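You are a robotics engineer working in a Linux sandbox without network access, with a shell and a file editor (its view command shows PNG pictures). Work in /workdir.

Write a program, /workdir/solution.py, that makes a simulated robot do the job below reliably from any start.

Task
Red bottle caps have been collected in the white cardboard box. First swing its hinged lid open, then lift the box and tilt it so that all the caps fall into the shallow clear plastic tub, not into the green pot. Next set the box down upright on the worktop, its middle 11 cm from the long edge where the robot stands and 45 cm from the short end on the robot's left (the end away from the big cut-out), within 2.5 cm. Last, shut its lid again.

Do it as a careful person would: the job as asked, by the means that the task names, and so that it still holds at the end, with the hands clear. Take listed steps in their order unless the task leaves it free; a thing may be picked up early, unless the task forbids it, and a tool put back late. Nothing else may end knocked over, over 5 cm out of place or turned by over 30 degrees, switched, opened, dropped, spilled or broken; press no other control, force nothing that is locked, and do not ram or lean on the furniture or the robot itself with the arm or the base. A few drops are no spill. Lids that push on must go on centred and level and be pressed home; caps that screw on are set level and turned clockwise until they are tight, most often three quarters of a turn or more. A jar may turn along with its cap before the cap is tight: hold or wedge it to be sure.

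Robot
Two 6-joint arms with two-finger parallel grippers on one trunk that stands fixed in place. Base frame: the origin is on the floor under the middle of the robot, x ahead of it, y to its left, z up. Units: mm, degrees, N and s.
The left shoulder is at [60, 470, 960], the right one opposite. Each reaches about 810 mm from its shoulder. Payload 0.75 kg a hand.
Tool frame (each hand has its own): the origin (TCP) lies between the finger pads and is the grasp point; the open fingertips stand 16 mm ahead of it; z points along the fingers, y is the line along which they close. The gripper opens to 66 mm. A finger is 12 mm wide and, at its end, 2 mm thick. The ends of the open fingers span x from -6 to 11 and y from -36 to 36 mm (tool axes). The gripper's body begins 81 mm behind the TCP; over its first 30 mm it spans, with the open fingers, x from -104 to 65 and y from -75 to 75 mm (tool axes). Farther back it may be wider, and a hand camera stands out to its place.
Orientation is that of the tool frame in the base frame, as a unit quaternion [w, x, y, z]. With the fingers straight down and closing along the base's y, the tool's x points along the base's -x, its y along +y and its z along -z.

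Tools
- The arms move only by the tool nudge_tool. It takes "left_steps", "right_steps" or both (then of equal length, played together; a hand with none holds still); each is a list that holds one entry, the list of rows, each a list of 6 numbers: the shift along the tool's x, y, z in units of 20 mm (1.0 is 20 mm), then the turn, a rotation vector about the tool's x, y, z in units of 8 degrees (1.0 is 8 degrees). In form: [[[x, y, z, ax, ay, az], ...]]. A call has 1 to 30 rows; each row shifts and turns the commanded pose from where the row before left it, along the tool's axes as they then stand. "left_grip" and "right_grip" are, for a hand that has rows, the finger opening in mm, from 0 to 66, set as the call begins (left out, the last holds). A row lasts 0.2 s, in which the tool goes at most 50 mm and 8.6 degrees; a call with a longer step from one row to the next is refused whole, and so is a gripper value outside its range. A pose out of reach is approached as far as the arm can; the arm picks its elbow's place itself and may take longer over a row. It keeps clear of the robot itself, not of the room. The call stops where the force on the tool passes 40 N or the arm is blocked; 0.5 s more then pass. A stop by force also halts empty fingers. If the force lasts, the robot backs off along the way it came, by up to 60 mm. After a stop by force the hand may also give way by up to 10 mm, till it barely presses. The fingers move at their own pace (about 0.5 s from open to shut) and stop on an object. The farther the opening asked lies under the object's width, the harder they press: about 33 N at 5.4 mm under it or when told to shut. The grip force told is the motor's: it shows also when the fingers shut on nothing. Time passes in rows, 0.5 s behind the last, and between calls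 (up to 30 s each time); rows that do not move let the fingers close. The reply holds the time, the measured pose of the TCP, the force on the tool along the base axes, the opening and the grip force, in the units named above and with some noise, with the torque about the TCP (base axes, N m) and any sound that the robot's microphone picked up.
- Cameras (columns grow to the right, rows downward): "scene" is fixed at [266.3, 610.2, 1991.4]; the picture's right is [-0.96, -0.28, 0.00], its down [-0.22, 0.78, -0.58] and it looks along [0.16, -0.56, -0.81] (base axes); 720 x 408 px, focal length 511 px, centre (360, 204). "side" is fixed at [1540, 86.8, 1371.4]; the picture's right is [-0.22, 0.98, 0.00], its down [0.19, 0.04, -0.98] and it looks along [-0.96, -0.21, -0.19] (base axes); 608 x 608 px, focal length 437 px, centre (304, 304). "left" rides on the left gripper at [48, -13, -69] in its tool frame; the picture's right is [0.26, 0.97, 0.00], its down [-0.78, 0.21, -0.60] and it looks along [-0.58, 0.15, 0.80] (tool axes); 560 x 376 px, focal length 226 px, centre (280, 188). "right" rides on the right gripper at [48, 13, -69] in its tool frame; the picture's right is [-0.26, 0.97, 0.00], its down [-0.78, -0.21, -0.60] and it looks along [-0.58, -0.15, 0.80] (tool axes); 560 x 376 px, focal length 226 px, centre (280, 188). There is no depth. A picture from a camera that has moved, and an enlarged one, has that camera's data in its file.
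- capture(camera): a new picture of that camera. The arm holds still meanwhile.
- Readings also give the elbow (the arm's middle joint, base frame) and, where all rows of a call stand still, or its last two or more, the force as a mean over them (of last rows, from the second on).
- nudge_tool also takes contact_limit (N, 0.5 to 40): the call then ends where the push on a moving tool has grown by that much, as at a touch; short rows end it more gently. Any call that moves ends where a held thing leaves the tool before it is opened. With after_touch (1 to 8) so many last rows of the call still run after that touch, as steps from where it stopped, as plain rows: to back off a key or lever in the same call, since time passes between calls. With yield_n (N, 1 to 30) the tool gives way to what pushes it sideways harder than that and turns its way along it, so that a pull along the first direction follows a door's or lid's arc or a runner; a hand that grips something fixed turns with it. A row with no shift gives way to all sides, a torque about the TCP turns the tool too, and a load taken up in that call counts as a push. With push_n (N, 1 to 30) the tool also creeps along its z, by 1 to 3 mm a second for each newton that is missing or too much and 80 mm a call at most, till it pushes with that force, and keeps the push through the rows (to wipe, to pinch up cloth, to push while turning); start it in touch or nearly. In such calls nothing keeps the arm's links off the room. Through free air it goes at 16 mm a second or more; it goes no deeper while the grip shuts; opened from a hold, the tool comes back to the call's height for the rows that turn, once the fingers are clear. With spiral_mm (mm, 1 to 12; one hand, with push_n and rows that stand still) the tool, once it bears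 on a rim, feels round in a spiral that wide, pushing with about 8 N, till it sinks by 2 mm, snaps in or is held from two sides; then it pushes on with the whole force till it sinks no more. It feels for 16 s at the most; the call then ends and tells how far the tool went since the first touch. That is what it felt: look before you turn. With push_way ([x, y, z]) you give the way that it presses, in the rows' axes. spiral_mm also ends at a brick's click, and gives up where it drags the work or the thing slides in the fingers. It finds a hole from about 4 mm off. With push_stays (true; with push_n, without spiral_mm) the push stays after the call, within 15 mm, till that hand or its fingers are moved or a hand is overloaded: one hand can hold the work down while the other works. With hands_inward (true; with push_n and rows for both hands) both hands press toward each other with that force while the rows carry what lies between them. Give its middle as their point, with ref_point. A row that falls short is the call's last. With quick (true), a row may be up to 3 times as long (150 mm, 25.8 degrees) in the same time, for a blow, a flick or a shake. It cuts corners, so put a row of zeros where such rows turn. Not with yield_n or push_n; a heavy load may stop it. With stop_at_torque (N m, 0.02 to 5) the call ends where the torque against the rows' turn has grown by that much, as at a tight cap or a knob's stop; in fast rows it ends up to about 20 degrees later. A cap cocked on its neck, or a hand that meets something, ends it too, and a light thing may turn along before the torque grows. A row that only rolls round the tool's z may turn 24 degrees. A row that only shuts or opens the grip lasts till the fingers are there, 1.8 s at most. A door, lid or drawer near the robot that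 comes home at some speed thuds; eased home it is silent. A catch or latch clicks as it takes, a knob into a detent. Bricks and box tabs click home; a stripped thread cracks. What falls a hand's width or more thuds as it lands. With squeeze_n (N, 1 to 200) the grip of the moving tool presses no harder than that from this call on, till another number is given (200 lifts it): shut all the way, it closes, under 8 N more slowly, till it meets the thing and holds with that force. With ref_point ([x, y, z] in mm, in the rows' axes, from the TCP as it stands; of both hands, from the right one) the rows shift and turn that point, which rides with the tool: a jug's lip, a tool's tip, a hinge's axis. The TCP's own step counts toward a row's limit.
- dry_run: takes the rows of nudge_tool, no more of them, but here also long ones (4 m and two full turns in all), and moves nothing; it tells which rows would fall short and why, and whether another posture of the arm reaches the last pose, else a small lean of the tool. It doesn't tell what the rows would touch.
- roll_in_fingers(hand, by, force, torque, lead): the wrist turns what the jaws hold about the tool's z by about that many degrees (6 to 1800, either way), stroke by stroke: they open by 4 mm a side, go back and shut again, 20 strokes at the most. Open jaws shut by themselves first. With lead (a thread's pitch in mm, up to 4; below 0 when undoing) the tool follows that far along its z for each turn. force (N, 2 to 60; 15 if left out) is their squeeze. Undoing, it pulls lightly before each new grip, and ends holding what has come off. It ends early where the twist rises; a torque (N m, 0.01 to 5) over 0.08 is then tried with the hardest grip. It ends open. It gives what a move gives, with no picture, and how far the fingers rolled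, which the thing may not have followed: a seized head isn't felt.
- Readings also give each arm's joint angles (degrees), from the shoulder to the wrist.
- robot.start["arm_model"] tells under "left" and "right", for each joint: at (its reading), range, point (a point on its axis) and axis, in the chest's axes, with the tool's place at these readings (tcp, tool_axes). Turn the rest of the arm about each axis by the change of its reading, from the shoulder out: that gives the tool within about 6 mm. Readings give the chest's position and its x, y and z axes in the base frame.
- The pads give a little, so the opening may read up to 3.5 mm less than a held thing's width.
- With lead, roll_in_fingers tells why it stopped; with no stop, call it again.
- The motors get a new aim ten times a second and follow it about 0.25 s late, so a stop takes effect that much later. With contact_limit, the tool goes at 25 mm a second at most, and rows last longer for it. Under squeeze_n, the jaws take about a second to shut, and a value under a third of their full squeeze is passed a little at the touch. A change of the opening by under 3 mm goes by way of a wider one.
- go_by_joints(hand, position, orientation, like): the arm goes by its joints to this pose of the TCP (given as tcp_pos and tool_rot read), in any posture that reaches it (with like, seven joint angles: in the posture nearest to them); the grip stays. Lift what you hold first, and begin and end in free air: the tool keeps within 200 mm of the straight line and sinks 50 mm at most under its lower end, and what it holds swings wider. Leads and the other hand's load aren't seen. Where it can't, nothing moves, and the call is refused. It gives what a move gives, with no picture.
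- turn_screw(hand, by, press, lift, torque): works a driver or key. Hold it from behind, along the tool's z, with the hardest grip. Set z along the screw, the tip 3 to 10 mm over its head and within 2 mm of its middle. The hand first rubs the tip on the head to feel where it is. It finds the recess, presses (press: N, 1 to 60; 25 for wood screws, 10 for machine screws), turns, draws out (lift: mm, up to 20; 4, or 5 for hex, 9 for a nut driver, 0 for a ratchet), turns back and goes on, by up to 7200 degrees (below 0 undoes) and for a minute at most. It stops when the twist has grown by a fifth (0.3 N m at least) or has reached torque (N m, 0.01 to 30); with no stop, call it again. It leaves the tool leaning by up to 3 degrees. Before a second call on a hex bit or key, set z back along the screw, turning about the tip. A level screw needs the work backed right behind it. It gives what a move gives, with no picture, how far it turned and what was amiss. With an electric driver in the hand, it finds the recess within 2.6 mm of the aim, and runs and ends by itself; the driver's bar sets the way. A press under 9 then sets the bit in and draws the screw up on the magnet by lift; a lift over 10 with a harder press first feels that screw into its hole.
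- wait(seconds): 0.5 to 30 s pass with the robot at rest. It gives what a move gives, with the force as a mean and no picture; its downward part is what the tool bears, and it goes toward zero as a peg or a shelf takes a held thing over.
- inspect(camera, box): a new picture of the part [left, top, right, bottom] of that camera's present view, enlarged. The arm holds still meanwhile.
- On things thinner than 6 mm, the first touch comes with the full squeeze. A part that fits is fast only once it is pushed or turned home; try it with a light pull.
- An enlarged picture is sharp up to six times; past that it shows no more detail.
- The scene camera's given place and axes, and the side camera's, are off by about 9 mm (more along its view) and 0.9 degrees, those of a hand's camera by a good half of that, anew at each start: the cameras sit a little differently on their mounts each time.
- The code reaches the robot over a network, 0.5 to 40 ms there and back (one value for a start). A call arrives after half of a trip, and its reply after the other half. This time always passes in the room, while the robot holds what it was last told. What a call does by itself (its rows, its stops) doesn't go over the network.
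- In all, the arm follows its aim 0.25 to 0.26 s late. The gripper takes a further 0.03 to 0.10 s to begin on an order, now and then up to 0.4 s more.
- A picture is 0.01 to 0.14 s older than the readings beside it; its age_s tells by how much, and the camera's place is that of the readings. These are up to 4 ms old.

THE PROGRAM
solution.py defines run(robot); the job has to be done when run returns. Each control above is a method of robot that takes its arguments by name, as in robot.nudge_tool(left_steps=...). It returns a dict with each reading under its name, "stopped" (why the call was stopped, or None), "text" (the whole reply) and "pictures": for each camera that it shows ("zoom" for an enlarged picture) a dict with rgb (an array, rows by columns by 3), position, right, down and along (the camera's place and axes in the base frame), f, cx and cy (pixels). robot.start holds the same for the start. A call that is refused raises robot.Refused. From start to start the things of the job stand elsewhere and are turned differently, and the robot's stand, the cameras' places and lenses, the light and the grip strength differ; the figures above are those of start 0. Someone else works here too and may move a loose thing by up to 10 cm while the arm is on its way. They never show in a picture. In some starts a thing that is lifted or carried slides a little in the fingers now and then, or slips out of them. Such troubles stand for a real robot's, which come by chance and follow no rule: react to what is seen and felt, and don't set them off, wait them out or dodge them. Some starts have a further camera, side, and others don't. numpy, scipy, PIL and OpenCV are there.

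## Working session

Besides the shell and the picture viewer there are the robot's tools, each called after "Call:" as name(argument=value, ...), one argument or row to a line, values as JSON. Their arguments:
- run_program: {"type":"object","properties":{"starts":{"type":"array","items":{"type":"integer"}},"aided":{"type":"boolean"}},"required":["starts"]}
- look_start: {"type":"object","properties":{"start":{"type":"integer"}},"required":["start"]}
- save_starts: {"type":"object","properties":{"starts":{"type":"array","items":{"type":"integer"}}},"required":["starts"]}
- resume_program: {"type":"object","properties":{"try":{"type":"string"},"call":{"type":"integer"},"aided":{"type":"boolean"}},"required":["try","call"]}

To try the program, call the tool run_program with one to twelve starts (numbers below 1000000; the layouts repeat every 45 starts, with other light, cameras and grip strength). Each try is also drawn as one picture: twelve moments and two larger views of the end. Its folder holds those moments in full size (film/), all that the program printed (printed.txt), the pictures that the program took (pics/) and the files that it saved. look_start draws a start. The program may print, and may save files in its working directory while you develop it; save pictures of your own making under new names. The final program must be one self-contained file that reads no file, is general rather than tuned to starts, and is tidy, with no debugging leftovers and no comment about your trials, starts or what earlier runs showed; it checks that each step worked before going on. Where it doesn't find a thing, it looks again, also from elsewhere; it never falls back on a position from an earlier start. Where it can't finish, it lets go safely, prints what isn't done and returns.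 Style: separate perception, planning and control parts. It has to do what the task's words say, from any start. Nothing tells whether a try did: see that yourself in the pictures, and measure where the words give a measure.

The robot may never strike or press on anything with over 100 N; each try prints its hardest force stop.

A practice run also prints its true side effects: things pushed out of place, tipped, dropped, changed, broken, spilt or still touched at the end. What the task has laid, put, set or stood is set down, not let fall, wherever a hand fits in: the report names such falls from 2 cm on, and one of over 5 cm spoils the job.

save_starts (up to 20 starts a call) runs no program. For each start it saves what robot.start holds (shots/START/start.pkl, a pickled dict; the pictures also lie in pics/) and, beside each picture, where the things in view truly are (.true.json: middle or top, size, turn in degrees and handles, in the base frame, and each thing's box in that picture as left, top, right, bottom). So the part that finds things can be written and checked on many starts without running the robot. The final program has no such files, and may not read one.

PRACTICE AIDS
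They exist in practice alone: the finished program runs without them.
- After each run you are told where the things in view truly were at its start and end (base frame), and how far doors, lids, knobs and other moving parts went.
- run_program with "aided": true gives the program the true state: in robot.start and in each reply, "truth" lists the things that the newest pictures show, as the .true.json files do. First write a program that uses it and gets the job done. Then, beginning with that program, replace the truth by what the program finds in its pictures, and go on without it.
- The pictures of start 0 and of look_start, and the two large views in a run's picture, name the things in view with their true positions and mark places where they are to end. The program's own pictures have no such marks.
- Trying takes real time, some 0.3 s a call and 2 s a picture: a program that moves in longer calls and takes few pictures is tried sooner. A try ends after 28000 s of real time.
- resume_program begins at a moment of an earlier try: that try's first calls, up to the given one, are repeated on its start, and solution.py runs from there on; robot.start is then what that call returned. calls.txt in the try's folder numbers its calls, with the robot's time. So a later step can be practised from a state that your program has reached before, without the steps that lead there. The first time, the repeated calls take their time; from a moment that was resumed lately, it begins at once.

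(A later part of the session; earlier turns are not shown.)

```bash
cd /workdir && cat src/b_see.py src/c_arm.py
```

```text
# ---------------------------------------------------------------- perception: pictures and edge models

def sample(image, uv):
    """Bilinear values of an image at pixel places of any shape."""
    flat = uv.reshape(-1, 2).astype(np.float32) - 0.5
    count, width = len(flat), 1024
    grid = np.zeros((count // width + 1, width, 2), np.float32)
    grid.reshape(-1, 2)[:count] = flat
    values = cv2.remap(image, grid, None, cv2.INTER_LINEAR, borderMode=cv2.BORDER_REPLICATE)
    return values.reshape((-1,) + image.shape[2:])[:count].reshape(uv.shape[:-1] + image.shape[2:])


class View:
    """A picture with its camera's pose, as given and as corrected, and a mask of what the arms hide."""

    def __init__(self, picture, camera=None, read_angles=None, gaps=None):
        self.rgb, self.camera, self.read_angles, self.gaps = np.asarray(picture["rgb"]), camera, read_angles, gaps
        axes = np.stack([picture["right"], picture["down"], picture["along"]], -1)
        self.pose = self.given = pose(Rotation.from_matrix(axes).as_matrix(), np.asarray(picture["position"], float))
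        self.mask = np.zeros(self.rgb.shape[:2], np.float32)
        self.f, self.centre = picture["f"], np.array([picture["cx"], picture["cy"]])
        self.size = np.array(self.rgb.shape[1::-1])
        self.white = np.log(self.rgb.astype(np.float32).mean(2) + 25)
        self._slopes = {}

    def project(self, points, camera=None):
        camera = self.pose if camera is None else camera
        local = (points - camera[:3, 3]) @ camera[:3, :3]
        return self.centre + self.f * local[..., :2] / np.maximum(local[..., 2:], 1.0)

    def on_plane(self, uv, z):
        ray = np.concatenate([(uv - self.centre) / self.f, np.ones(np.shape(uv)[:-1] + (1,))], -1) @ self.pose[:3, :3].T
        return self.pose[:3, 3] + ray * ((z - self.pose[2, 3]) / ray[..., 2:])

    def shows(self, uv, margin=2):
        return ((uv > margin) & (uv < self.size - margin)).all(-1) & (sample(self.mask, uv) < 0.5)

    def hide_hull(self, points):
        """Mask the hull of these points."""
        if ((points - self.pose[:3, 3]) @ self.pose[:3, 2]).min() > 0:
            cv2.fillConvexPoly(self.mask, cv2.convexHull(np.clip(self.project(points), -9000, 9000).astype(np.int32)), 1.0)

    def hide_balls(self, centres, radii):
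        for centre, radius in zip(centres, radii):
            depth = (centre - self.pose[:3, 3]) @ self.pose[:3, 2]
            if depth > 2 * radius:
                place = np.clip(self.project(centre), -9000, 9000).astype(int)
                cv2.circle(self.mask, tuple(place.tolist()), int(self.f * radius / depth) + 1, 1.0, -1)

    def pixels_per_mm(self, point):
        return self.f / np.linalg.norm(point - self.pose[:3, 3])

    def slope(self, blur):
        """The brightness gradient, scaled so that a sharp step gives its height."""
        if blur not in self._slopes:
            soft = cv2.GaussianBlur(self.white, (0, 0), blur)
            gradient = np.stack([cv2.Sobel(soft, -1, 1, 0), cv2.Sobel(soft, -1, 0, 1)], -1)
            self._slopes[blur] = gradient * np.float32(2.5 * np.hypot(blur, 0.8) / 8)
        return self._slopes[blur]


class Edges:
    """Points on a thing's edges, each with the edge's way and the normals of the two faces that meet there."""

    def __init__(self, rows, blocks=()):
        self.rows, self.blocks = np.asarray(rows, float), blocks
        self.points, self.ways, self.face_a, self.face_b = np.swapaxes(self.rows, 0, 1)

    def seen(self, eye):
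        """For an eye (or a stack of eyes) in the thing's frame: which points are in sight, and which on the outline."""
        sight = unit(eye[..., None, :] - self.points)
        a, b = (sight * self.face_a).sum(-1) > 0.01, (sight * self.face_b).sum(-1) > 0.01
        visible = a | b
        for block in self.blocks:
            visible &= ~block.hides(eye, self.points)
        return visible, a ^ b

    def in_picture(self, view, frame):
        """Pixel places of the points, and the outward normals of the edges there."""
        uv = view.project(apply(frame, self.points))
        way = view.project(apply(frame, self.points + self.ways)) - uv
        out = view.project(apply(frame, self.points + self.face_a + self.face_b)) - uv
        normal = unit(way[..., ::-1] * [1, -1] + 1e-9)
        return uv, normal * np.where((normal * out).sum(-1, keepdims=True) < 0, -1, 1)


def block_edges(block, step):
    rows = []
    for along in range(3):
        i, j = (along + 1) % 3, (along + 2) % 3
        length = block.high[along] - block.low[along]
        if length < 20:
            continue
        for side_i, side_j in itertools.product((-1, 1), repeat=2):
            for t in np.linspace(4, length - 4, max(2, round(length / step))):
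                row = np.zeros((4, 3))
                row[0] = block.low
                row[0, along] += t
                row[0, i] = block.high[i] if side_i > 0 else block.low[i]
                row[0, j] = block.high[j] if side_j > 0 else block.low[j]
                row[1, along], row[2, i], row[3, j] = 1, side_i, side_j
                rows.append(row)
    rows = np.array(rows) @ block.frame[:3, :3].T
    rows[:, 0] += block.frame[:3, 3]
    return rows


@functools.cache
def box_edges(angle, step=6.0):
    """The box with its lid at this angle."""
    body, lid = body_block(np.eye(4)), lid_block(np.eye(4), angle)
    walls, cover = block_edges(body, step), block_edges(lid, step)
    if angle < 5:
        walls = walls[walls[:, 0, 2] < BOX_HEIGHT - 1]
    else:
        walls = walls[(walls[:, 0, 2] < BOX_HEIGHT - 1) | (walls[:, 0, 0] > 1 - BOX_HALF)]
        cover = cover[apply(inverse(lid.frame), cover[:, 0])[:, 0] > 1]
    return Edges(np.concatenate([walls, cover]), (body, lid))


@functools.cache
def plain_box_edges(step):
    """The shut box without its lip, the same from all four sides."""
    return Edges(block_edges(Block(np.eye(4), (-BOX_HALF, -BOX_HALF, 0), (BOX_HALF, BOX_HALF, HINGE_Z + LID_HALF_THICK)), step))


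@functools.cache
def tub_edges(step):
    rows = []
    lean = (TUB_RIM[0] - TUB_FOOT[0]) / TUB_HEIGHT
    for (a, b, radius), z, cap in ((TUB_RIM, TUB_HEIGHT, UP), (TUB_FOOT, 0.0, -UP)):
        ring = []
        for quarter, (sx, sy) in enumerate(((1, 1), (-1, 1), (-1, -1), (1, -1))):
            for angle in np.linspace(90 * quarter, 90 * quarter + 90, 10):
                ring.append(np.array([sx * (a - radius), sy * (b - radius), z]) + turn(2, angle)[:, 0] * radius)
        ring = np.array(ring + ring[:1])
        run = np.concatenate([[0], np.cumsum(np.linalg.norm(np.diff(ring, axis=0), axis=1))])
        for s in np.arange(0.5, run[-1] - 0.5, step):
            here, ahead = (np.array([np.interp(t, run, c) for c in ring.T]) for t in (s, s + 0.5))
            way = unit(ahead - here)
            rows.append([here, way, cap, unit(np.cross(way, UP) - lean * UP)])
    return Edges(rows)


def edge_strengths(view, edges, frames, blur):
    """For a stack of frames: how clear each edge point is in the picture (0 to 1), its weight and whether it is shown."""
    eyes = apply(inverse(frames), view.pose[None, :3, 3])[:, 0]
    visible, outline = edges.seen(eyes.mean(0) if edges.blocks else eyes)
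    uv, normal = edges.in_picture(view, frames)
    slope = sample(view.slope(blur), uv)
    fall = -(slope * normal).sum(-1)
    lengthwise = np.abs(slope[..., 0] * normal[..., 1] - slope[..., 1] * normal[..., 0])
    strength = np.where(outline & (fall < 0), 0.4, 1.0) * np.tanh(np.maximum(np.abs(fall) - lengthwise, 0) / 0.15)
    return strength, visible * np.where(outline, 1.0, 0.5), view.shows(uv)


def edge_support(view, edges, frames, blur):
    """How well the picture bears out the edges at each of a stack of frames, from 0 to 1."""
    strength, weight, shown = edge_strengths(view, edges, frames, blur)
    return (strength * weight * shown).sum(-1) / weight.sum(-1)


def evidence(views, edges, frames, soft):
    """The edge points that the views bear out, less those that they should and don't; soft is the blur in mm."""
    total = 0.0
    for view in views:
        blur = float(np.clip(np.round(soft * view.pixels_per_mm(frames[0, :3, 3])), 1, 8))
        strength, weight, shown = edge_strengths(view, edges, frames, blur)
        total = total + ((strength - 0.3) * weight * shown).sum(-1)
    return total


def match_edges(view, edges, frame, reach):
    """For each edge point in sight: where the picture has its edge, within reach pixels across it."""
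    visible, outline = edges.seen(apply(inverse(frame), view.pose[:3, 3]))
    uv, normal = edges.in_picture(view, frame)
    keep = visible & view.shows(uv, 4)
    uv, normal, outline = uv[keep], normal[keep], outline[keep]
    across = np.arange(-reach - 1, reach + 1.01, 0.5)
    way = normal[:, ::-1] * [1, -1]
    places = uv[:, None, None] + across[:, None, None] * normal[:, None, None] + np.arange(-3, 4, 1.5)[:, None] * way[:, None, None]
    slope = sample(view.slope(1.0), places).mean(2)
    fall = -(slope * normal[:, None]).sum(-1)
    height = np.maximum(np.abs(fall) - np.abs((slope * way[:, None]).sum(-1)), 0)
    height *= np.where(outline[:, None] & (fall < 0), 0.4, 1.0)
    height *= view.shows(places[:, :, 2])
    peak = np.zeros_like(height, bool)
    peak[:, 1:-1] = (height[:, 1:-1] > height[:, :-2]) & (height[:, 1:-1] >= height[:, 2:])
    merit = peak * np.sqrt(np.minimum(height, 0.5)) * np.exp(-0.7 * (across / reach) ** 2)
    best, row = np.clip(merit.argmax(1), 1, len(across) - 2), np.arange(len(uv))
    before, top, after = height[row, best - 1], height[row, best], height[row, best + 1]
    offset = across[best] + np.clip(0.25 * (after - before) / np.maximum(2 * top - before - after, 1e-6), -0.5, 0.5)
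    weight = np.tanh(top / 0.1) * (merit.max(1) > 0) * np.where(outline, 1.0, 0.5)
    return edges.points[keep], uv + offset[:, None] * normal, normal, weight


def fit_edges(sights, expected, spread, reaches, start=None):
    """Fit numbers, each expected within about its spread, to sights (view, edges, place), place(numbers) being a frame.

    reaches are the widths searched in turn, in mm. Gives the numbers and, for each sight, the share of edges met.
    """
    numbers, prior = np.array(expected if start is None else start, float), 1 / np.square(spread)
    for reach in reaches:
        matches = []
        for view, edges, place in sights:
            pixels = reach * view.pixels_per_mm(apply(place(numbers), (0, 0, 50)))
            matches.append((view, place, max(0.7, 0.25 * pixels), *match_edges(view, edges, place(numbers), max(2.0, pixels))))

        def misses(x):
            return np.concatenate([((view.project(apply(place(x), points)) - found) * normal).sum(-1) / scale
                                   for view, place, scale, points, found, normal, _ in matches])

        weight, miss = np.concatenate([m[-1] for m in matches]), misses(numbers)
        jacobian = np.stack([(misses(numbers + d) - miss) / 0.01 for d in 0.01 * np.eye(len(numbers))], -1)
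        for _ in range(6):
            trust = 0.15 * weight / (1 + miss ** 2)
            numbers = numbers - np.linalg.solve(jacobian.T @ (trust[:, None] * jacobian) + np.diag(prior),
                                                jacobian.T @ (trust * miss) + prior * (numbers - expected))
            miss = misses(numbers)
    met = np.split(weight / (1 + miss ** 2), np.cumsum([len(m[-1]) for m in matches])[:-1])
    return numbers, np.array([share.sum() / (len(share) + 10) for share in met])


def standing(numbers):
    return on_table(*numbers[:3])


def displaced(numbers):
    return pose(rotation(numbers[3:6]), numbers[:3])


# ---------------------------------------------------------------- perception: finding the things

def pale_spots(view, z, step, size):
    """Places of the work area at this height where the picture is pale and colourless, with how pale it is."""
    x, y = np.meshgrid(np.arange(230.0, 800.0, step), np.arange(-520.0, 520.0, step))
    spots = np.stack([x.ravel(), y.ravel(), np.full(x.size, z)], -1)
    around = np.array([(i, j, 0) for i in (-size, 0, size) for j in (-size, 0, size)])
    uv = view.project(spots[:, None] + around)
    colour = sample(cv2.GaussianBlur(view.rgb.astype(np.float32), (0, 0), 1.5), uv)
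    inside = view.shows(uv).all(1)
    pale = np.sort(colour.min(-1), 1)[:, 2]
    keep = inside & (pale > 0.6 * np.percentile(pale[inside], 99))
    return spots[keep], pale[keep] / np.percentile(pale[inside], 99)


def search(view, edges, spots, bonus, yaws, count):
    """The best few distinct (x, y, yaw) of a thing that stands on the worktop."""
    scores = np.stack([edge_support(view, edges, on_table(spots[:, 0], spots[:, 1], yaw), 1.5) for yaw in yaws], 1)
    best, found = scores.max(1) + bonus, []
    while len(found) < count and best.max() > 0:
        i = best.argmax()
        found.append((spots[i, 0], spots[i, 1], yaws[scores[i].argmax()]))
        best[np.linalg.norm(spots - spots[i], axis=1) < 20] = 0
    return found


def smoothness(view, frame, half, z):
    """1 for a blank face of this half width at this height of the frame, toward 0 for a patterned one."""
    grid = np.linspace(-half, half, 12)
    uv = view.project(apply(frame, [(a, b, z) for a in grid for b in grid]))
    return float(np.exp(-np.linalg.norm(sample(view.slope(1.5), uv), axis=-1).mean() / 0.06))


def find_shut_box(view):
    """(x, y, yaw but for quarter turns) of the shut box and how sure that is."""
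    spots, pale = pale_spots(view, TABLE_Z + HINGE_Z, 8.0, 45.0)
    fine, found = plain_box_edges(8.0), []
    for start in search(view, plain_box_edges(30.0), spots, 0.3 * pale, np.arange(-45.0, 45.0, 6.0), 6):
        numbers, _ = fit_edges([(view, fine, standing)], start, (15, 15, 8), (8, 5))
        frame = on_table(*numbers)
        found.append((edge_support(view, fine, frame[None], 1.5)[0] + 0.5 * smoothness(view, frame, 60, HINGE_Z), numbers))
    sure, numbers = max(found, key=lambda f: f[0], default=(0.0, None))
    return numbers, sure


def find_tub(view, box, near=None):
    """(x, y, yaw) of the tub and how sure that is."""
    spots, pale = pale_spots(view, TABLE_Z + 25, 7.0, 25.0)
    keep = body_block(box).distance(spots) > 45
    if near is not None:
        keep &= np.linalg.norm(spots[:, :2] - near, axis=1) < 140
    fine, found = tub_edges(6.0), []
    for start in search(view, tub_edges(22.0), spots[keep], 0.2 * pale[keep], np.arange(0.0, 180.0, 9.0), 6):
        numbers, _ = fit_edges([(view, fine, standing)], start, (15, 15, 10), (8, 5))
        found.append((edge_support(view, fine, on_table(*numbers)[None], 1.0)[0], numbers))
    sure, numbers = max(found, key=lambda f: f[0], default=(0.0, None))
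    return numbers, sure


# ---------------------------------------------------------------- planning: the arm and the room it needs

def read_pose(reply, hand):
    w, x, y, z = reply[hand + "_tool_rot"]
    return pose(Rotation.from_quat([x, y, z, w]).as_matrix(), reply[hand + "_tcp_pos"])


class ArmModel:
    """Six joints with a ball wrist. The true angles are those that the motors read plus fixed offsets."""

    def __init__(self, hand, start):
        model, chest = start["arm_model"][hand], np.array(start["chest position"])
        moving = [0, 1, 3, 4, 5, 6]
        points = np.array(model["point"]) + chest
        self.hand, self.shoulder = hand, points[1]
        self.upper, self.fore = np.linalg.norm(points[3] - points[1]), np.linalg.norm(points[5] - points[3])
        self.tool = np.linalg.norm(np.array(model["tcp"]) + chest - points[5])
        self.outward = np.sign(self.shoulder[1])
        mirror = np.sign(model["axis"][0][2])
        self.signs = np.array([mirror, 1, 1, mirror, 1, mirror])
        self.limits = np.array(model["range"])[moving]
        reach = points[3] - points[1]
        self.kink = np.degrees(np.arctan2(reach[0], reach[2])) - model["at"][1]
        self.offsets = np.zeros(6)
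        self.camera = inverse(read_pose(start, hand)) @ View(start["pictures"][hand]).given

    def links(self, q):
        """Elbow, wrist and tool pose for joint angles (..., 6)."""
        q = np.moveaxis(np.asarray(q, float), -1, 0)
        waist = turn(2, q[0])
        elbow = self.shoulder + self.upper * (waist @ turn(1, q[1] + self.kink))[..., 2]
        forearm = waist @ turn(1, q[1] + q[2])
        wrist = elbow + self.fore * forearm[..., 2]
        R = forearm @ turn(2, q[3]) @ turn(1, q[4]) @ turn(2, q[5])
        return elbow, wrist, pose(R, wrist + self.tool * R[..., 2])

    def tcp(self, q):
        return self.links(q)[2]

    def joints(self, T):
        """Joint angles for tool poses, elbow up and wrist bent forward; NaN out of reach."""
        d = T[..., :3, 3] - self.tool * T[..., :3, 2] - self.shoulder
        cosine = ((d ** 2).sum(-1) - self.upper ** 2 - self.fore ** 2) / (2 * self.upper * self.fore)
        bend = np.arccos(np.where(np.abs(cosine) <= 1, cosine, np.nan))
        lean = np.arctan2(np.hypot(d[..., 0], d[..., 1]), d[..., 2])
        lean = lean - np.arctan2(self.fore * np.sin(bend), self.upper + self.fore * np.cos(bend))
        waist, lean, bend = np.degrees([np.arctan2(d[..., 1], d[..., 0]), lean, bend])
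        M = np.swapaxes(turn(2, waist) @ turn(1, lean + bend), -1, -2) @ T[..., :3, :3]
        wrist = np.degrees([np.arctan2(M[..., 1, 2], M[..., 0, 2]), np.arccos(np.clip(M[..., 2, 2], -1, 1)),
                            np.arctan2(M[..., 2, 1], -M[..., 2, 0])])
        return np.stack([waist, lean - self.kink, bend + self.kink, *wrist], -1)

    def ease(self, q):
        """Degrees to spare before a joint's end, a stretched elbow or a straight wrist."""
        low, high = self.limits[:, 0] + [60, 40, 24, 5, 0, 5], self.limits[:, 1] - [60, 2, 25, 5, 3, 5]
        low[4] = 10
        spare = np.minimum(q - np.maximum(low, low + self.offsets), np.minimum(high, high + self.offsets) - q)
        return np.nan_to_num(spare.min(-1), nan=-99.0)

    def path_ease(self, q):
        """The least ease along paths (..., steps, 6); a jump between steps rules a path out."""
        jump = np.nan_to_num(np.abs(np.diff(q, axis=-2)), nan=999.0).max((-1, -2), initial=0.0)
        return np.where(jump < 50, self.ease(q).min(-1), -99.0)

    def balls(self, q, gap):
        """Centres (..., n, 3) and radii of balls that cover the hand and the arm; the fingers' come first."""
        elbow, wrist, T = self.links(q)
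        hand = hand_balls(gap, self.outward)
        part = np.linspace(0.17, 1, 6)[:, None]
        fore = wrist[..., None, :] + part * (elbow - wrist)[..., None, :]
        upper = elbow[..., None, :] + 0.6 * part * (self.shoulder - elbow)[..., None, :]
        return np.concatenate([apply(T, hand[:, :3]), fore, upper], -2), np.concatenate([hand[:, 3], np.full(12, 38.0)])

    def blocks(self, q):
        """Cuboids round the arm, for the other arm to keep off."""
        elbow, wrist, T = self.links(q)
        limbs = [Block(pose(axes_from(b - a, (0, 1, 0)), a), (-45, -45, -45), (45, 45, np.linalg.norm(b - a)))
                 for a, b in ((self.shoulder, elbow), (elbow, wrist))]
        return limbs + [Block(T, (-125, -78, -240), (68, 78, -65)), Block(T, (-28, -62, -65), (32, 62, 18))]


FINGER_BALLS, TIP = 18, 15.0
MAST = Block(np.eye(4), (-150, -70, 0), (60, 70, 1700))
WORK_AREA = Block(np.eye(4), (230, -600, TABLE_Z), (900, 600, TABLE_Z + 110))


def hand_balls(gap, outward):
    """(x, y, z, radius) in the tool's frame, from the fingertips back to the wrist."""
    finger = [(2, 1, 10, 5), (2, 4, -2, 8), (-4, 8, -18, 9), (8, 8, -18, 9), (-9, 13, -38, 11), (13, 13, -38, 11),
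              (-15, 17, -60, 12), (19, 17, -60, 12), (2, 17, -76, 18)]
    balls = [(x, side * (y + gap / 2), z, r) for x, y, z, r in finger for side in (-1, 1)]
    balls += [(3, y, -99, 23) for y in (-60, -30, 0, 30, 60)]
    balls += [(-15, 0, -125, 30), (-48, 0, -125, 20), (-75, 0, -122, 28), (-98, 0, -122, 28)]
    balls += [(50, -13 * outward, -78, 18), (0, 0, -160, 38), (0, 0, -200, 40)]
    return np.array(balls, float)


def finger_corners(gap, side):
    """Corners of one finger's hull in the tool's frame."""
    sections = ((TIP, -3.5, 8.5, 0, 2), (-40, -19, 23, 4, 23), (-58, -25, 29, 6, 27))
    return np.array([(x, side * (gap / 2 + y), z) for z, x0, x1, y0, y1 in sections for x in (x0, x1) for y in (y0, y1)])


def tub_block(tub):
    return Block(tub, (-TUB_RIM[0], -TUB_RIM[1], 0), (TUB_RIM[0], TUB_RIM[1], TUB_HEIGHT))


def wall_blocks(box):
    """The four walls: front, left, back, right."""
    return [Block(box @ pose(turn(2, a)), (BOX_HALF - WALL, -BOX_HALF, 0), (BOX_HALF, BOX_HALF, BOX_HEIGHT))
            for a in (0, 90, 180, 270)]


def clearance(centres, radii, blocks, floor=True):
    """The least distance between balls (..., n, 3) and the blocks or the worktop."""
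    least = centres[..., 2] - TABLE_Z if floor else np.full(centres.shape[:-1], 999.0)
    for block in blocks:
        least = np.minimum(least, block.distance(centres))
    return np.nan_to_num((least - radii).min(-1), nan=-99.0)


def strain(margin, scale):
    """The cost of a margin: 1 where it is used up, falling as it grows, and endless where it is overdrawn."""
    return np.where(margin >= 0, np.exp(-np.maximum(margin, 0) / scale), np.inf)


def route(model, start, end, room_along, wanted=25.0):
    """A path between two postures: straight in the joints or in space, or bowed upward as far as the things ask."""
    if not np.isfinite([start, end]).all():
        return None
    part = np.linspace(0, 1, int(np.clip(np.abs(end - start).max() / 5, 6, 24)))[:, None]
    line, rise = start + part * (end - start), np.sin(np.pi * part).clip(0) ** 0.6
    A, B = model.tcp([start, end])
    direct = pose(A[:3, :3] @ rotation(part * rotation_vector(A[:3, :3].T @ B[:3, :3])), A[:3, 3] + part * (B - A)[:3, 3])
    paths = [line] + [model.joints(shifted(direct, height * rise * UP)) for height in (0, 40)]
    paths += [line + rise * (0, shoulder, elbow, 0, 0, 0) for shoulder, elbow in
              ((-4, 0), (-8, 0), (-13, 2), (-10, -10), (-20, 5), (-30, 10), (-20, -20), (-45, 15))]
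    ends = room_along(line[[0, -1]])
    need = np.minimum(wanted, np.minimum(ends[0] - 3 + 60 * part[:, 0], ends[1] - 3 + 60 * (1 - part[:, 0])))
    for path in paths:
        if model.path_ease(path) >= min(0, model.ease(line).min()) - 0.1 and (room_along(path) >= need).all():
            return path
    return None


def viewpoints(model, target, blocks, distances=(270, 340, 420), rises=(40, 55, 70, 85)):
    """Postures from which the hand's camera has the target just above the fingertips, and the camera's places."""
    distance, rise, around, roll = np.array(list(itertools.product(distances, rises, range(0, 360, 30), range(0, 360, 30))), float).T
    R = turn(2, around) @ turn(1, 90 + rise) @ turn(2, roll)
    eyes = target - distance[:, None] * R[..., 2]
    q = model.joints(pose(R @ turn(0, -15), eyes) @ inverse(model.camera))
    able = np.flatnonzero((model.ease(q) > 10) & (q[:, 1] > -30))
    centres, radii = model.balls(q[able], 66.0)
    able = able[(clearance(centres, radii, blocks) > 60) & ((centres[:, :-12, 2] - radii[:-12]).min(-1) > TABLE_Z + 150)]
    return q[able], eyes[able]


def spread_out(q, start, count):
    """So many of these postures, as unlike each other as can be, in an order that is short to go through."""
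    scaled, chosen, tour = q * (2, 2, 2, 1, 1.5, 0.6), [], [start]
    unlike = -np.abs(q - start).sum(-1)
    for _ in range(min(count, len(q))):
        chosen.append(int(unlike.argmax()))
        unlike = np.min([np.linalg.norm(scaled - scaled[i], axis=1) for i in chosen], axis=0)
    while chosen:
        tour.append(q[chosen.pop(int(np.abs(q[chosen] - tour[-1]).max(-1).argmin()))])
    return tour[1:]
```

```bash
cd /workdir && cat src/c_rig.py
```

```text
# ---------------------------------------------------------------- perception: how cameras and joints are off

HAND_SPREAD = (5.0, 5.0, 5.0, 0.5, 0.5, 0.5, 2.5, 0.7, 0.7, 4.0, 4.0, 4.0)
FIXED_SPREAD = (10.0, 10.0, 18.0, 1.0, 1.0, 1.0)


def catch_box(view, box):
    """The frame in which a picture from a poorly known camera shows the shut box, and how well it fits."""
    sideways, rolls = (np.linspace(-15, 15, 21), (-9, -4.5, 0, 4.5, 9)) if view.camera in HANDS else (np.linspace(-3, 3, 21), (0,))
    sight = pose(axes_from(apply(box, (0, 0, 50)) - view.pose[:3, 3], view.pose[:3, 1]), view.pose[:3, 3])
    turns = np.array(list(itertools.product(sideways, sideways, rolls)))
    frames = sight @ pose(rotation(turns)) @ inverse(sight) @ box
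    score, fine, found = edge_support(view, plain_box_edges(20.0), frames, 3.0), plain_box_edges(6.0), []
    for _ in range(4):
        best = score.argmax()
        score[np.linalg.norm(turns[:, :2] - turns[best, :2], axis=1) < sideways[-1] / 6] = 0
        numbers, met = fit_edges([(view, fine, lambda n: frames[best] @ displaced(n))], np.zeros(6), (15, 15, 15, 5, 5, 5), (14, 9, 5, 3))
        found.append((frames[best] @ displaced(numbers), met[0]))
    return max(found, key=lambda f: f[1])


class Rig:
    """The errors of each camera's mount, and for a hand's camera also those of its arm's joint readings."""

    def __init__(self, models, cameras):
        self.models = models
        self.spread = {name: np.array(HAND_SPREAD if name in HANDS else FIXED_SPREAD) for name in cameras}
        self.errors = {name: 0 * spread for name, spread in self.spread.items()}

    def camera_pose(self, view, errors):
        if view.camera not in HANDS:
            return view.given @ displaced(errors)
        true, read = self.models[view.camera].tcp([view.read_angles[view.camera] + errors[6:], view.read_angles[view.camera]])
        return true @ inverse(read) @ view.given @ displaced(errors)

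    def correct(self, view):
        """Give a view its camera's true pose and mask the arms in it."""
        view.pose, view.mask = self.camera_pose(view, self.errors[view.camera]), 0 * view.mask
        for hand, model in self.models.items():
            q, gap = view.read_angles[hand] + model.offsets, view.gaps[hand]
            if hand == view.camera:
                for side in (-1, 1):
                    corners = finger_corners(gap, side)[:, None] + 4 * np.concatenate([np.eye(3), -np.eye(3)])
                    view.hide_hull(apply(model.tcp(q), corners.reshape(-1, 3)))
            else:
                centres, radii = model.balls(q, gap)
                view.hide_balls(centres, radii + 10)
        return view

    def adjust(self, views, box, tub):
        """Learn the errors from views of the shut box and the tub; gives both (x, y, yaw) and the views that fit."""
        names, ends = list(self.errors), 6 + np.cumsum([len(e) for e in self.errors.values()])
        expected = np.concatenate([box, tub, *(0 * e for e in self.errors.values())])
        spread = np.concatenate([[60, 60, 8] * 2, *self.spread.values()])
        corners = np.array(list(itertools.product((-BOX_HALF, BOX_HALF), (-BOX_HALF, BOX_HALF), (0, BOX_HEIGHT))))

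        def camera(view, x):
            end = ends[names.index(view.camera)]
            return self.camera_pose(view, x[end - len(self.errors[view.camera]):end])

        def placer(view, first):
            return lambda x: view.pose @ inverse(camera(view, x)) @ standing(x[first:])

        def adopt(x):
            self.errors = dict(zip(names, np.split(x[6:], ends[:-1] - 6)))
            for hand, model in self.models.items():
                model.offsets = self.errors[hand][6:]
            for view in views:
                self.correct(view)

        shown = [view.shows(view.project(apply(standing(box), corners))).sum() for view in views]
        caught = [(view, *catch_box(view, standing(box))) for view, n in zip(views, shown) if n > (3 if view.camera in HANDS else 5)]
        caught = [(view, view.project(apply(frame, corners)), view.pixels_per_mm(frame[:3, 3])) for view, frame, met in caught if met > 0.2]

        def corner_misses(x):
            misses = [(view.project(apply(standing(x), corners), camera(view, x)) - uv).ravel() / (2 * k) for view, uv, k in caught]
            return np.concatenate([m / (1 + (m ** 2).mean() / 4) ** 0.35 for m in misses] + [(x - expected) / spread])

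        x = least_squares(corner_misses, expected, x_scale=spread, max_nfev=25).x
        adopt(x)
        x[3:6] = locate_tub(views, x[3:6] + np.append(x[:2] - box[:2], 0), 40)[0]
        sights = [(view, plain_box_edges(6.0), placer(view, 0)) for view in views]
        sights += [(view, tub_edges(8.0), placer(view, 3)) for view in views]
        x, _ = fit_edges(sights, expected, spread, (6, 4), x)
        adopt(x)
        x[:3] = hinge_side(views, x[:3])[0]
        expected[2] = x[2]
        sights[:len(views)] = [(view, box_edges(0.0), placer(view, 0)) for view in views]
        x, met = fit_edges(sights, expected, spread, (3, 2), x)
        adopt(x)
        return x[:3], x[3:6], met.reshape(2, -1)


def hinge_side(views, box):
    """The box's (x, y, yaw) with the quarter turn for which the lid's lip fits best, and its lead over the next."""
    fits = []
    for quarter in range(4):
        numbers, met = fit_edges([(view, box_edges(0.0), standing) for view in views], box + (0, 0, 90 * quarter), (1, 1, 0.5), (3,))
        fits.append((met.mean(), numbers))
    fits.sort(key=lambda f: -f[0])
    return fits[0][1], fits[0][0] / max(fits[1][0], 1e-6) - 1


# ---------------------------------------------------------------- perception: following the box and the tub

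Sighting = collections.namedtuple("Sighting", "frame lid evidence met")


def numbers_of(frame):
    return np.array([*frame[:2, 3], heading(frame)])


def locate(views, edges, coarse, near, within, yaws):
    """(x, y, yaw) of a thing that stands within so far of a place, and the share of its edges met in each view."""
    steps = 6.0 * np.arange(-(within // 6), within // 6 + 1)
    shifts = np.array([t for t in itertools.product(steps, steps) if np.hypot(*t) <= within + 3])
    tries = np.array([near + np.column_stack([shifts, np.full(len(shifts), yaw)]) for yaw in yaws])
    score = np.concatenate([evidence(views, coarse, on_table(*group.T), 2.0) for group in tries])
    tries, found = tries.reshape(-1, 3), []
    for _ in range(3):
        best = tries[score.argmax()]
        score[np.linalg.norm(tries - best, axis=1) < 14] = -np.inf
        found.append(fit_edges([(view, edges, standing) for view in views], best, (10, 10, 6), (8, 5, 3)))
    return max(found, key=lambda f: evidence(views, edges, standing(f[0])[None], 0.8)[0])


def locate_tub(views, near, within, yaws=(-8, 0, 8)):
    return locate(views, tub_edges(6.0), tub_edges(22.0), near, within, yaws)


def lid_angle(views, box, angles, soft):
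    angles = np.unique(np.clip(np.round(angles), 0, LID_OPEN))
    return angles[np.argmax([evidence(views, box_edges(angle), box[None], soft)[0] for angle in angles])]


def sighting(views, place, numbers, spread, lid):
    """The box and its lid, fitted in turn from a near guess."""
    fitted = np.array(numbers, float)
    for angles, soft, reaches in ((np.arange(0, LID_OPEN + 1, 2), 2.0, (6, 4)), (None, 0.8, (3, 2))):
        lid = lid_angle(views, place(fitted), lid + np.arange(-4, 5) if angles is None else angles, soft)
        fitted, met = fit_edges([(view, box_edges(lid), place) for view in views], numbers, spread, reaches, fitted)
    return Sighting(place(fitted), lid, evidence(views, box_edges(lid), place(fitted)[None], 0.8)[0], met)


def locate_box(views, near, lids, within, yaws):
    """The standing box within so far of a frame, its lid thought to be near one of these angles."""
    found = [locate(views, box_edges(lid), box_edges(lid, 16.0), numbers_of(near), within, yaws)[0] for lid in lids]
    return max((sighting(views, standing, numbers, (8, 8, 5), lid) for numbers, lid in zip(found, lids)), key=lambda s: s.evidence)


def locate_held_box(views, expected, grip, lid):
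    """The box in the hand, which may have slid along the pinched wall or turned in it."""
    steps = np.arange(-18.0, 19.0, 4.5)
    tries = np.array([(x, 0, z, 0, a, 0) for x in steps for z in steps for a in np.arange(-21.0, 22.0, 3.0)])

    def place(numbers):
        return expected @ grip @ displaced(numbers) @ inverse(grip)

    score = evidence(views, box_edges(lid, 16.0), expected @ grip @ pose(rotation(tries[:, 3:]), tries[:, :3]) @ inverse(grip), 2.0)
    spread, found = (10, 3, 10, 2, 8, 2), []
    for start in (np.zeros(6), tries[score.argmax()]):
        numbers, _ = fit_edges([(view, box_edges(lid), place) for view in views], start, spread, (8, 5))
        found.append(sighting(views, place, numbers, spread, lid))
    return max(found, key=lambda s: s.evidence)


def hide_box(view, box, lid):
    for block in (body_block(box), lid_block(box, lid)):
        view.hide_hull(apply(block.frame, list(itertools.product(*zip(block.low - 6, block.high + 6)))))


def reds(rgb):
    red, green, blue = np.moveaxis(rgb.astype(np.float32), -1, 0)
    return (red > 45) & (green < 0.55 * red) & (blue < 0.6 * red) & (green - blue < 0.2 * red)


def red_inside(view, box):
    """The red area (mm^2) seen through the box's opening, and which points over its floor are in sight."""
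    rim = apply(box, [(x, y, BOX_HEIGHT) for x, y in np.array([(1, 1), (1, -1), (-1, -1), (-1, 1)]) * (BOX_HALF - WALL)])
    opening = np.zeros(view.mask.shape, np.uint8)
    cv2.fillConvexPoly(opening, np.clip(view.project(rim), -9000, 9000).astype(np.int32), 1)
    red = cv2.morphologyEx((reds(view.rgb) & (opening > 0)).astype(np.uint8), cv2.MORPH_OPEN, np.ones((2, 2), np.uint8))
    return red.sum() / view.pixels_per_mm(box[:3, 3]) ** 2, floor_in_sight(view.pose[:3, 3], box) & view.shows(view.project(apply(box, FLOOR)))


def red_around(view, tub, near, left):
    """The red areas (mm^2) in the tub and on the worktop around it."""
    x, y = np.meshgrid(np.arange(-200.0, 200.0, 2.0), np.arange(-200.0, 200.0, 2.0))
    points = tub[:3, 3] + np.stack([x, y, np.full(x.shape, 14.0)], -1)
    colour, seen = from_above(view, points, [])
    red = cv2.morphologyEx((reds(colour) & seen).astype(np.uint8), cv2.MORPH_OPEN, np.ones((4, 4), np.uint8)) > 0
    inside = tub_block(tub).distance(points) < 4
    return 4.0 * (red & inside).sum(), 4.0 * (red & ~inside & (points[..., 0] > near) & (points[..., 1] < left)).sum()


FLOOR = np.array([(x, y, 18.0) for x in np.linspace(-50, 50, 5) for y in np.linspace(-50, 50, 5)])


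def floor_in_sight(eye, box):
    return ~np.any([wall.hides(eye, apply(box, FLOOR)) for wall in wall_blocks(box)], axis=0)


# ---------------------------------------------------------------- perception: the worktop and what else is on it

def from_above(view, points, blocks):
    """The picture's colours at these points, and where it really shows them."""
    uv = view.project(points)
    seen = view.shows(uv, 3) & ((points - view.pose[:3, 3]) @ view.pose[:3, 2] > 50)
    for block in blocks:
        seen &= ~block.hides(view.pose[:3, 3], points, shrink=-6.0)
    return sample(view.rgb, uv).astype(np.float32), seen


def edge_profile(views, axis, places, stretch, blocks):
    """For each place along a base axis: how clearly the views agree on a straight edge there, at the worktop's height."""
    points = np.full((len(places), len(stretch), 3), TABLE_Z)
    points[..., axis], points[..., 1 - axis] = places[:, None], stretch
    outward, evidence, looks = np.sign(places[-1] - places[0]), np.zeros(len(places)), np.zeros(len(places))
    for view in views:
        colour, seen = from_above(view, points, blocks)
        colour = np.log(colour + 20)
        tint = colour - colour.mean(-1, keepdims=True)
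        soft = cv2.blur(cv2.GaussianBlur(colour + 2 * tint, (0, 0), 1.5), (25, 1))
        step = np.linalg.norm(np.roll(soft, 2, 0) - np.roll(soft, -2, 0), axis=-1)
        seen = cv2.erode(seen.astype(np.uint8), np.ones((11, 25), np.uint8))
        weight = np.where(outward * (places - view.pose[axis, 3]) > 0, 1.0, 0.5)
        evidence += weight * (np.tanh(step / 0.25) * seen).sum(1)
        looks += weight * seen.sum(1)
    profile = evidence / (looks + 0.5 * len(stretch))
    profile[:3] = profile[-3:] = profile[3]
    return profile


def find_edge(views, axis, start, end, stretch, blocks):
    """The first straight edge of the worktop on the way from start to end along a base axis, and how much it stands out."""
    places = np.arange(start, end, 1.5 * np.sign(end - start))
    profile = edge_profile(views, axis, places, np.arange(*stretch, 2.0), blocks)
    rise = profile - cv2.morphologyEx(profile[:, None], cv2.MORPH_OPEN, np.ones((13, 1), np.uint8))[:, 0]
    first = np.flatnonzero(rise > 0.6 * rise.max())[0]
    peak = first + int(profile[first:first + 6].argmax())
    return places[peak], rise[peak]


def find_worktop(views, box, tub):
    """x of the worktop's near edge, y of its left end, and how clear the fainter of the two is."""
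    blocks, (x, y) = [body_block(box), tub_block(tub)], tub[:2, 3]
    near, clear = find_edge(views, 0, min(x, box[0, 3]), 150.0, (min(y, box[1, 3]) - 250, y + 50), blocks)
    left, clear_too = find_edge(views, 1, max(y, box[1, 3]), 750.0, (near + 10, near + 420), blocks)
    return near, left, min(clear, clear_too)


def vivid(rgb):
    """Where the colour is green or strong, unlike the worktop's."""
    red, green, blue = np.moveaxis(rgb + 8, -1, 0)
    return (green > 1.22 * red) & (green > 1.08 * blue) | (np.ptp(rgb, axis=-1) > 0.5 * (rgb.max(-1) + 25))


def find_things(views, test, xs, ys, height, blocks):
    """Blocks round what passes a test of colour, at this height over the worktop, in most views that show it."""
    points = np.stack([*np.meshgrid(xs, ys, indexing="ij"), np.full((len(xs), len(ys)), TABLE_Z + height / 2)], -1)
    votes, looks = np.zeros((2, len(xs), len(ys)))
    for view in views:
        colour, seen = from_above(view, points, blocks)
        votes += seen * cv2.morphologyEx(test(colour).astype(np.uint8), cv2.MORPH_CLOSE, np.ones((9, 9), np.uint8))
        looks += seen
    stats = cv2.connectedComponentsWithStats((votes > 0.6 * looks).astype(np.uint8))[2]
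    return [Block(np.eye(4), (xs[i] - 5, ys[j] - 5, TABLE_Z), (xs[i + rows - 1] + 5, ys[j + columns - 1] + 5, TABLE_Z + height))
            for j, i, columns, rows, area in stats[1:] if area > 40]


def find_obstacles(views, near, left, blocks):
    return find_things(views, vivid, np.arange(near + 10, 900.0, 6.0), np.arange(-750.0, left - 10, 6.0), 72.0, blocks)
```

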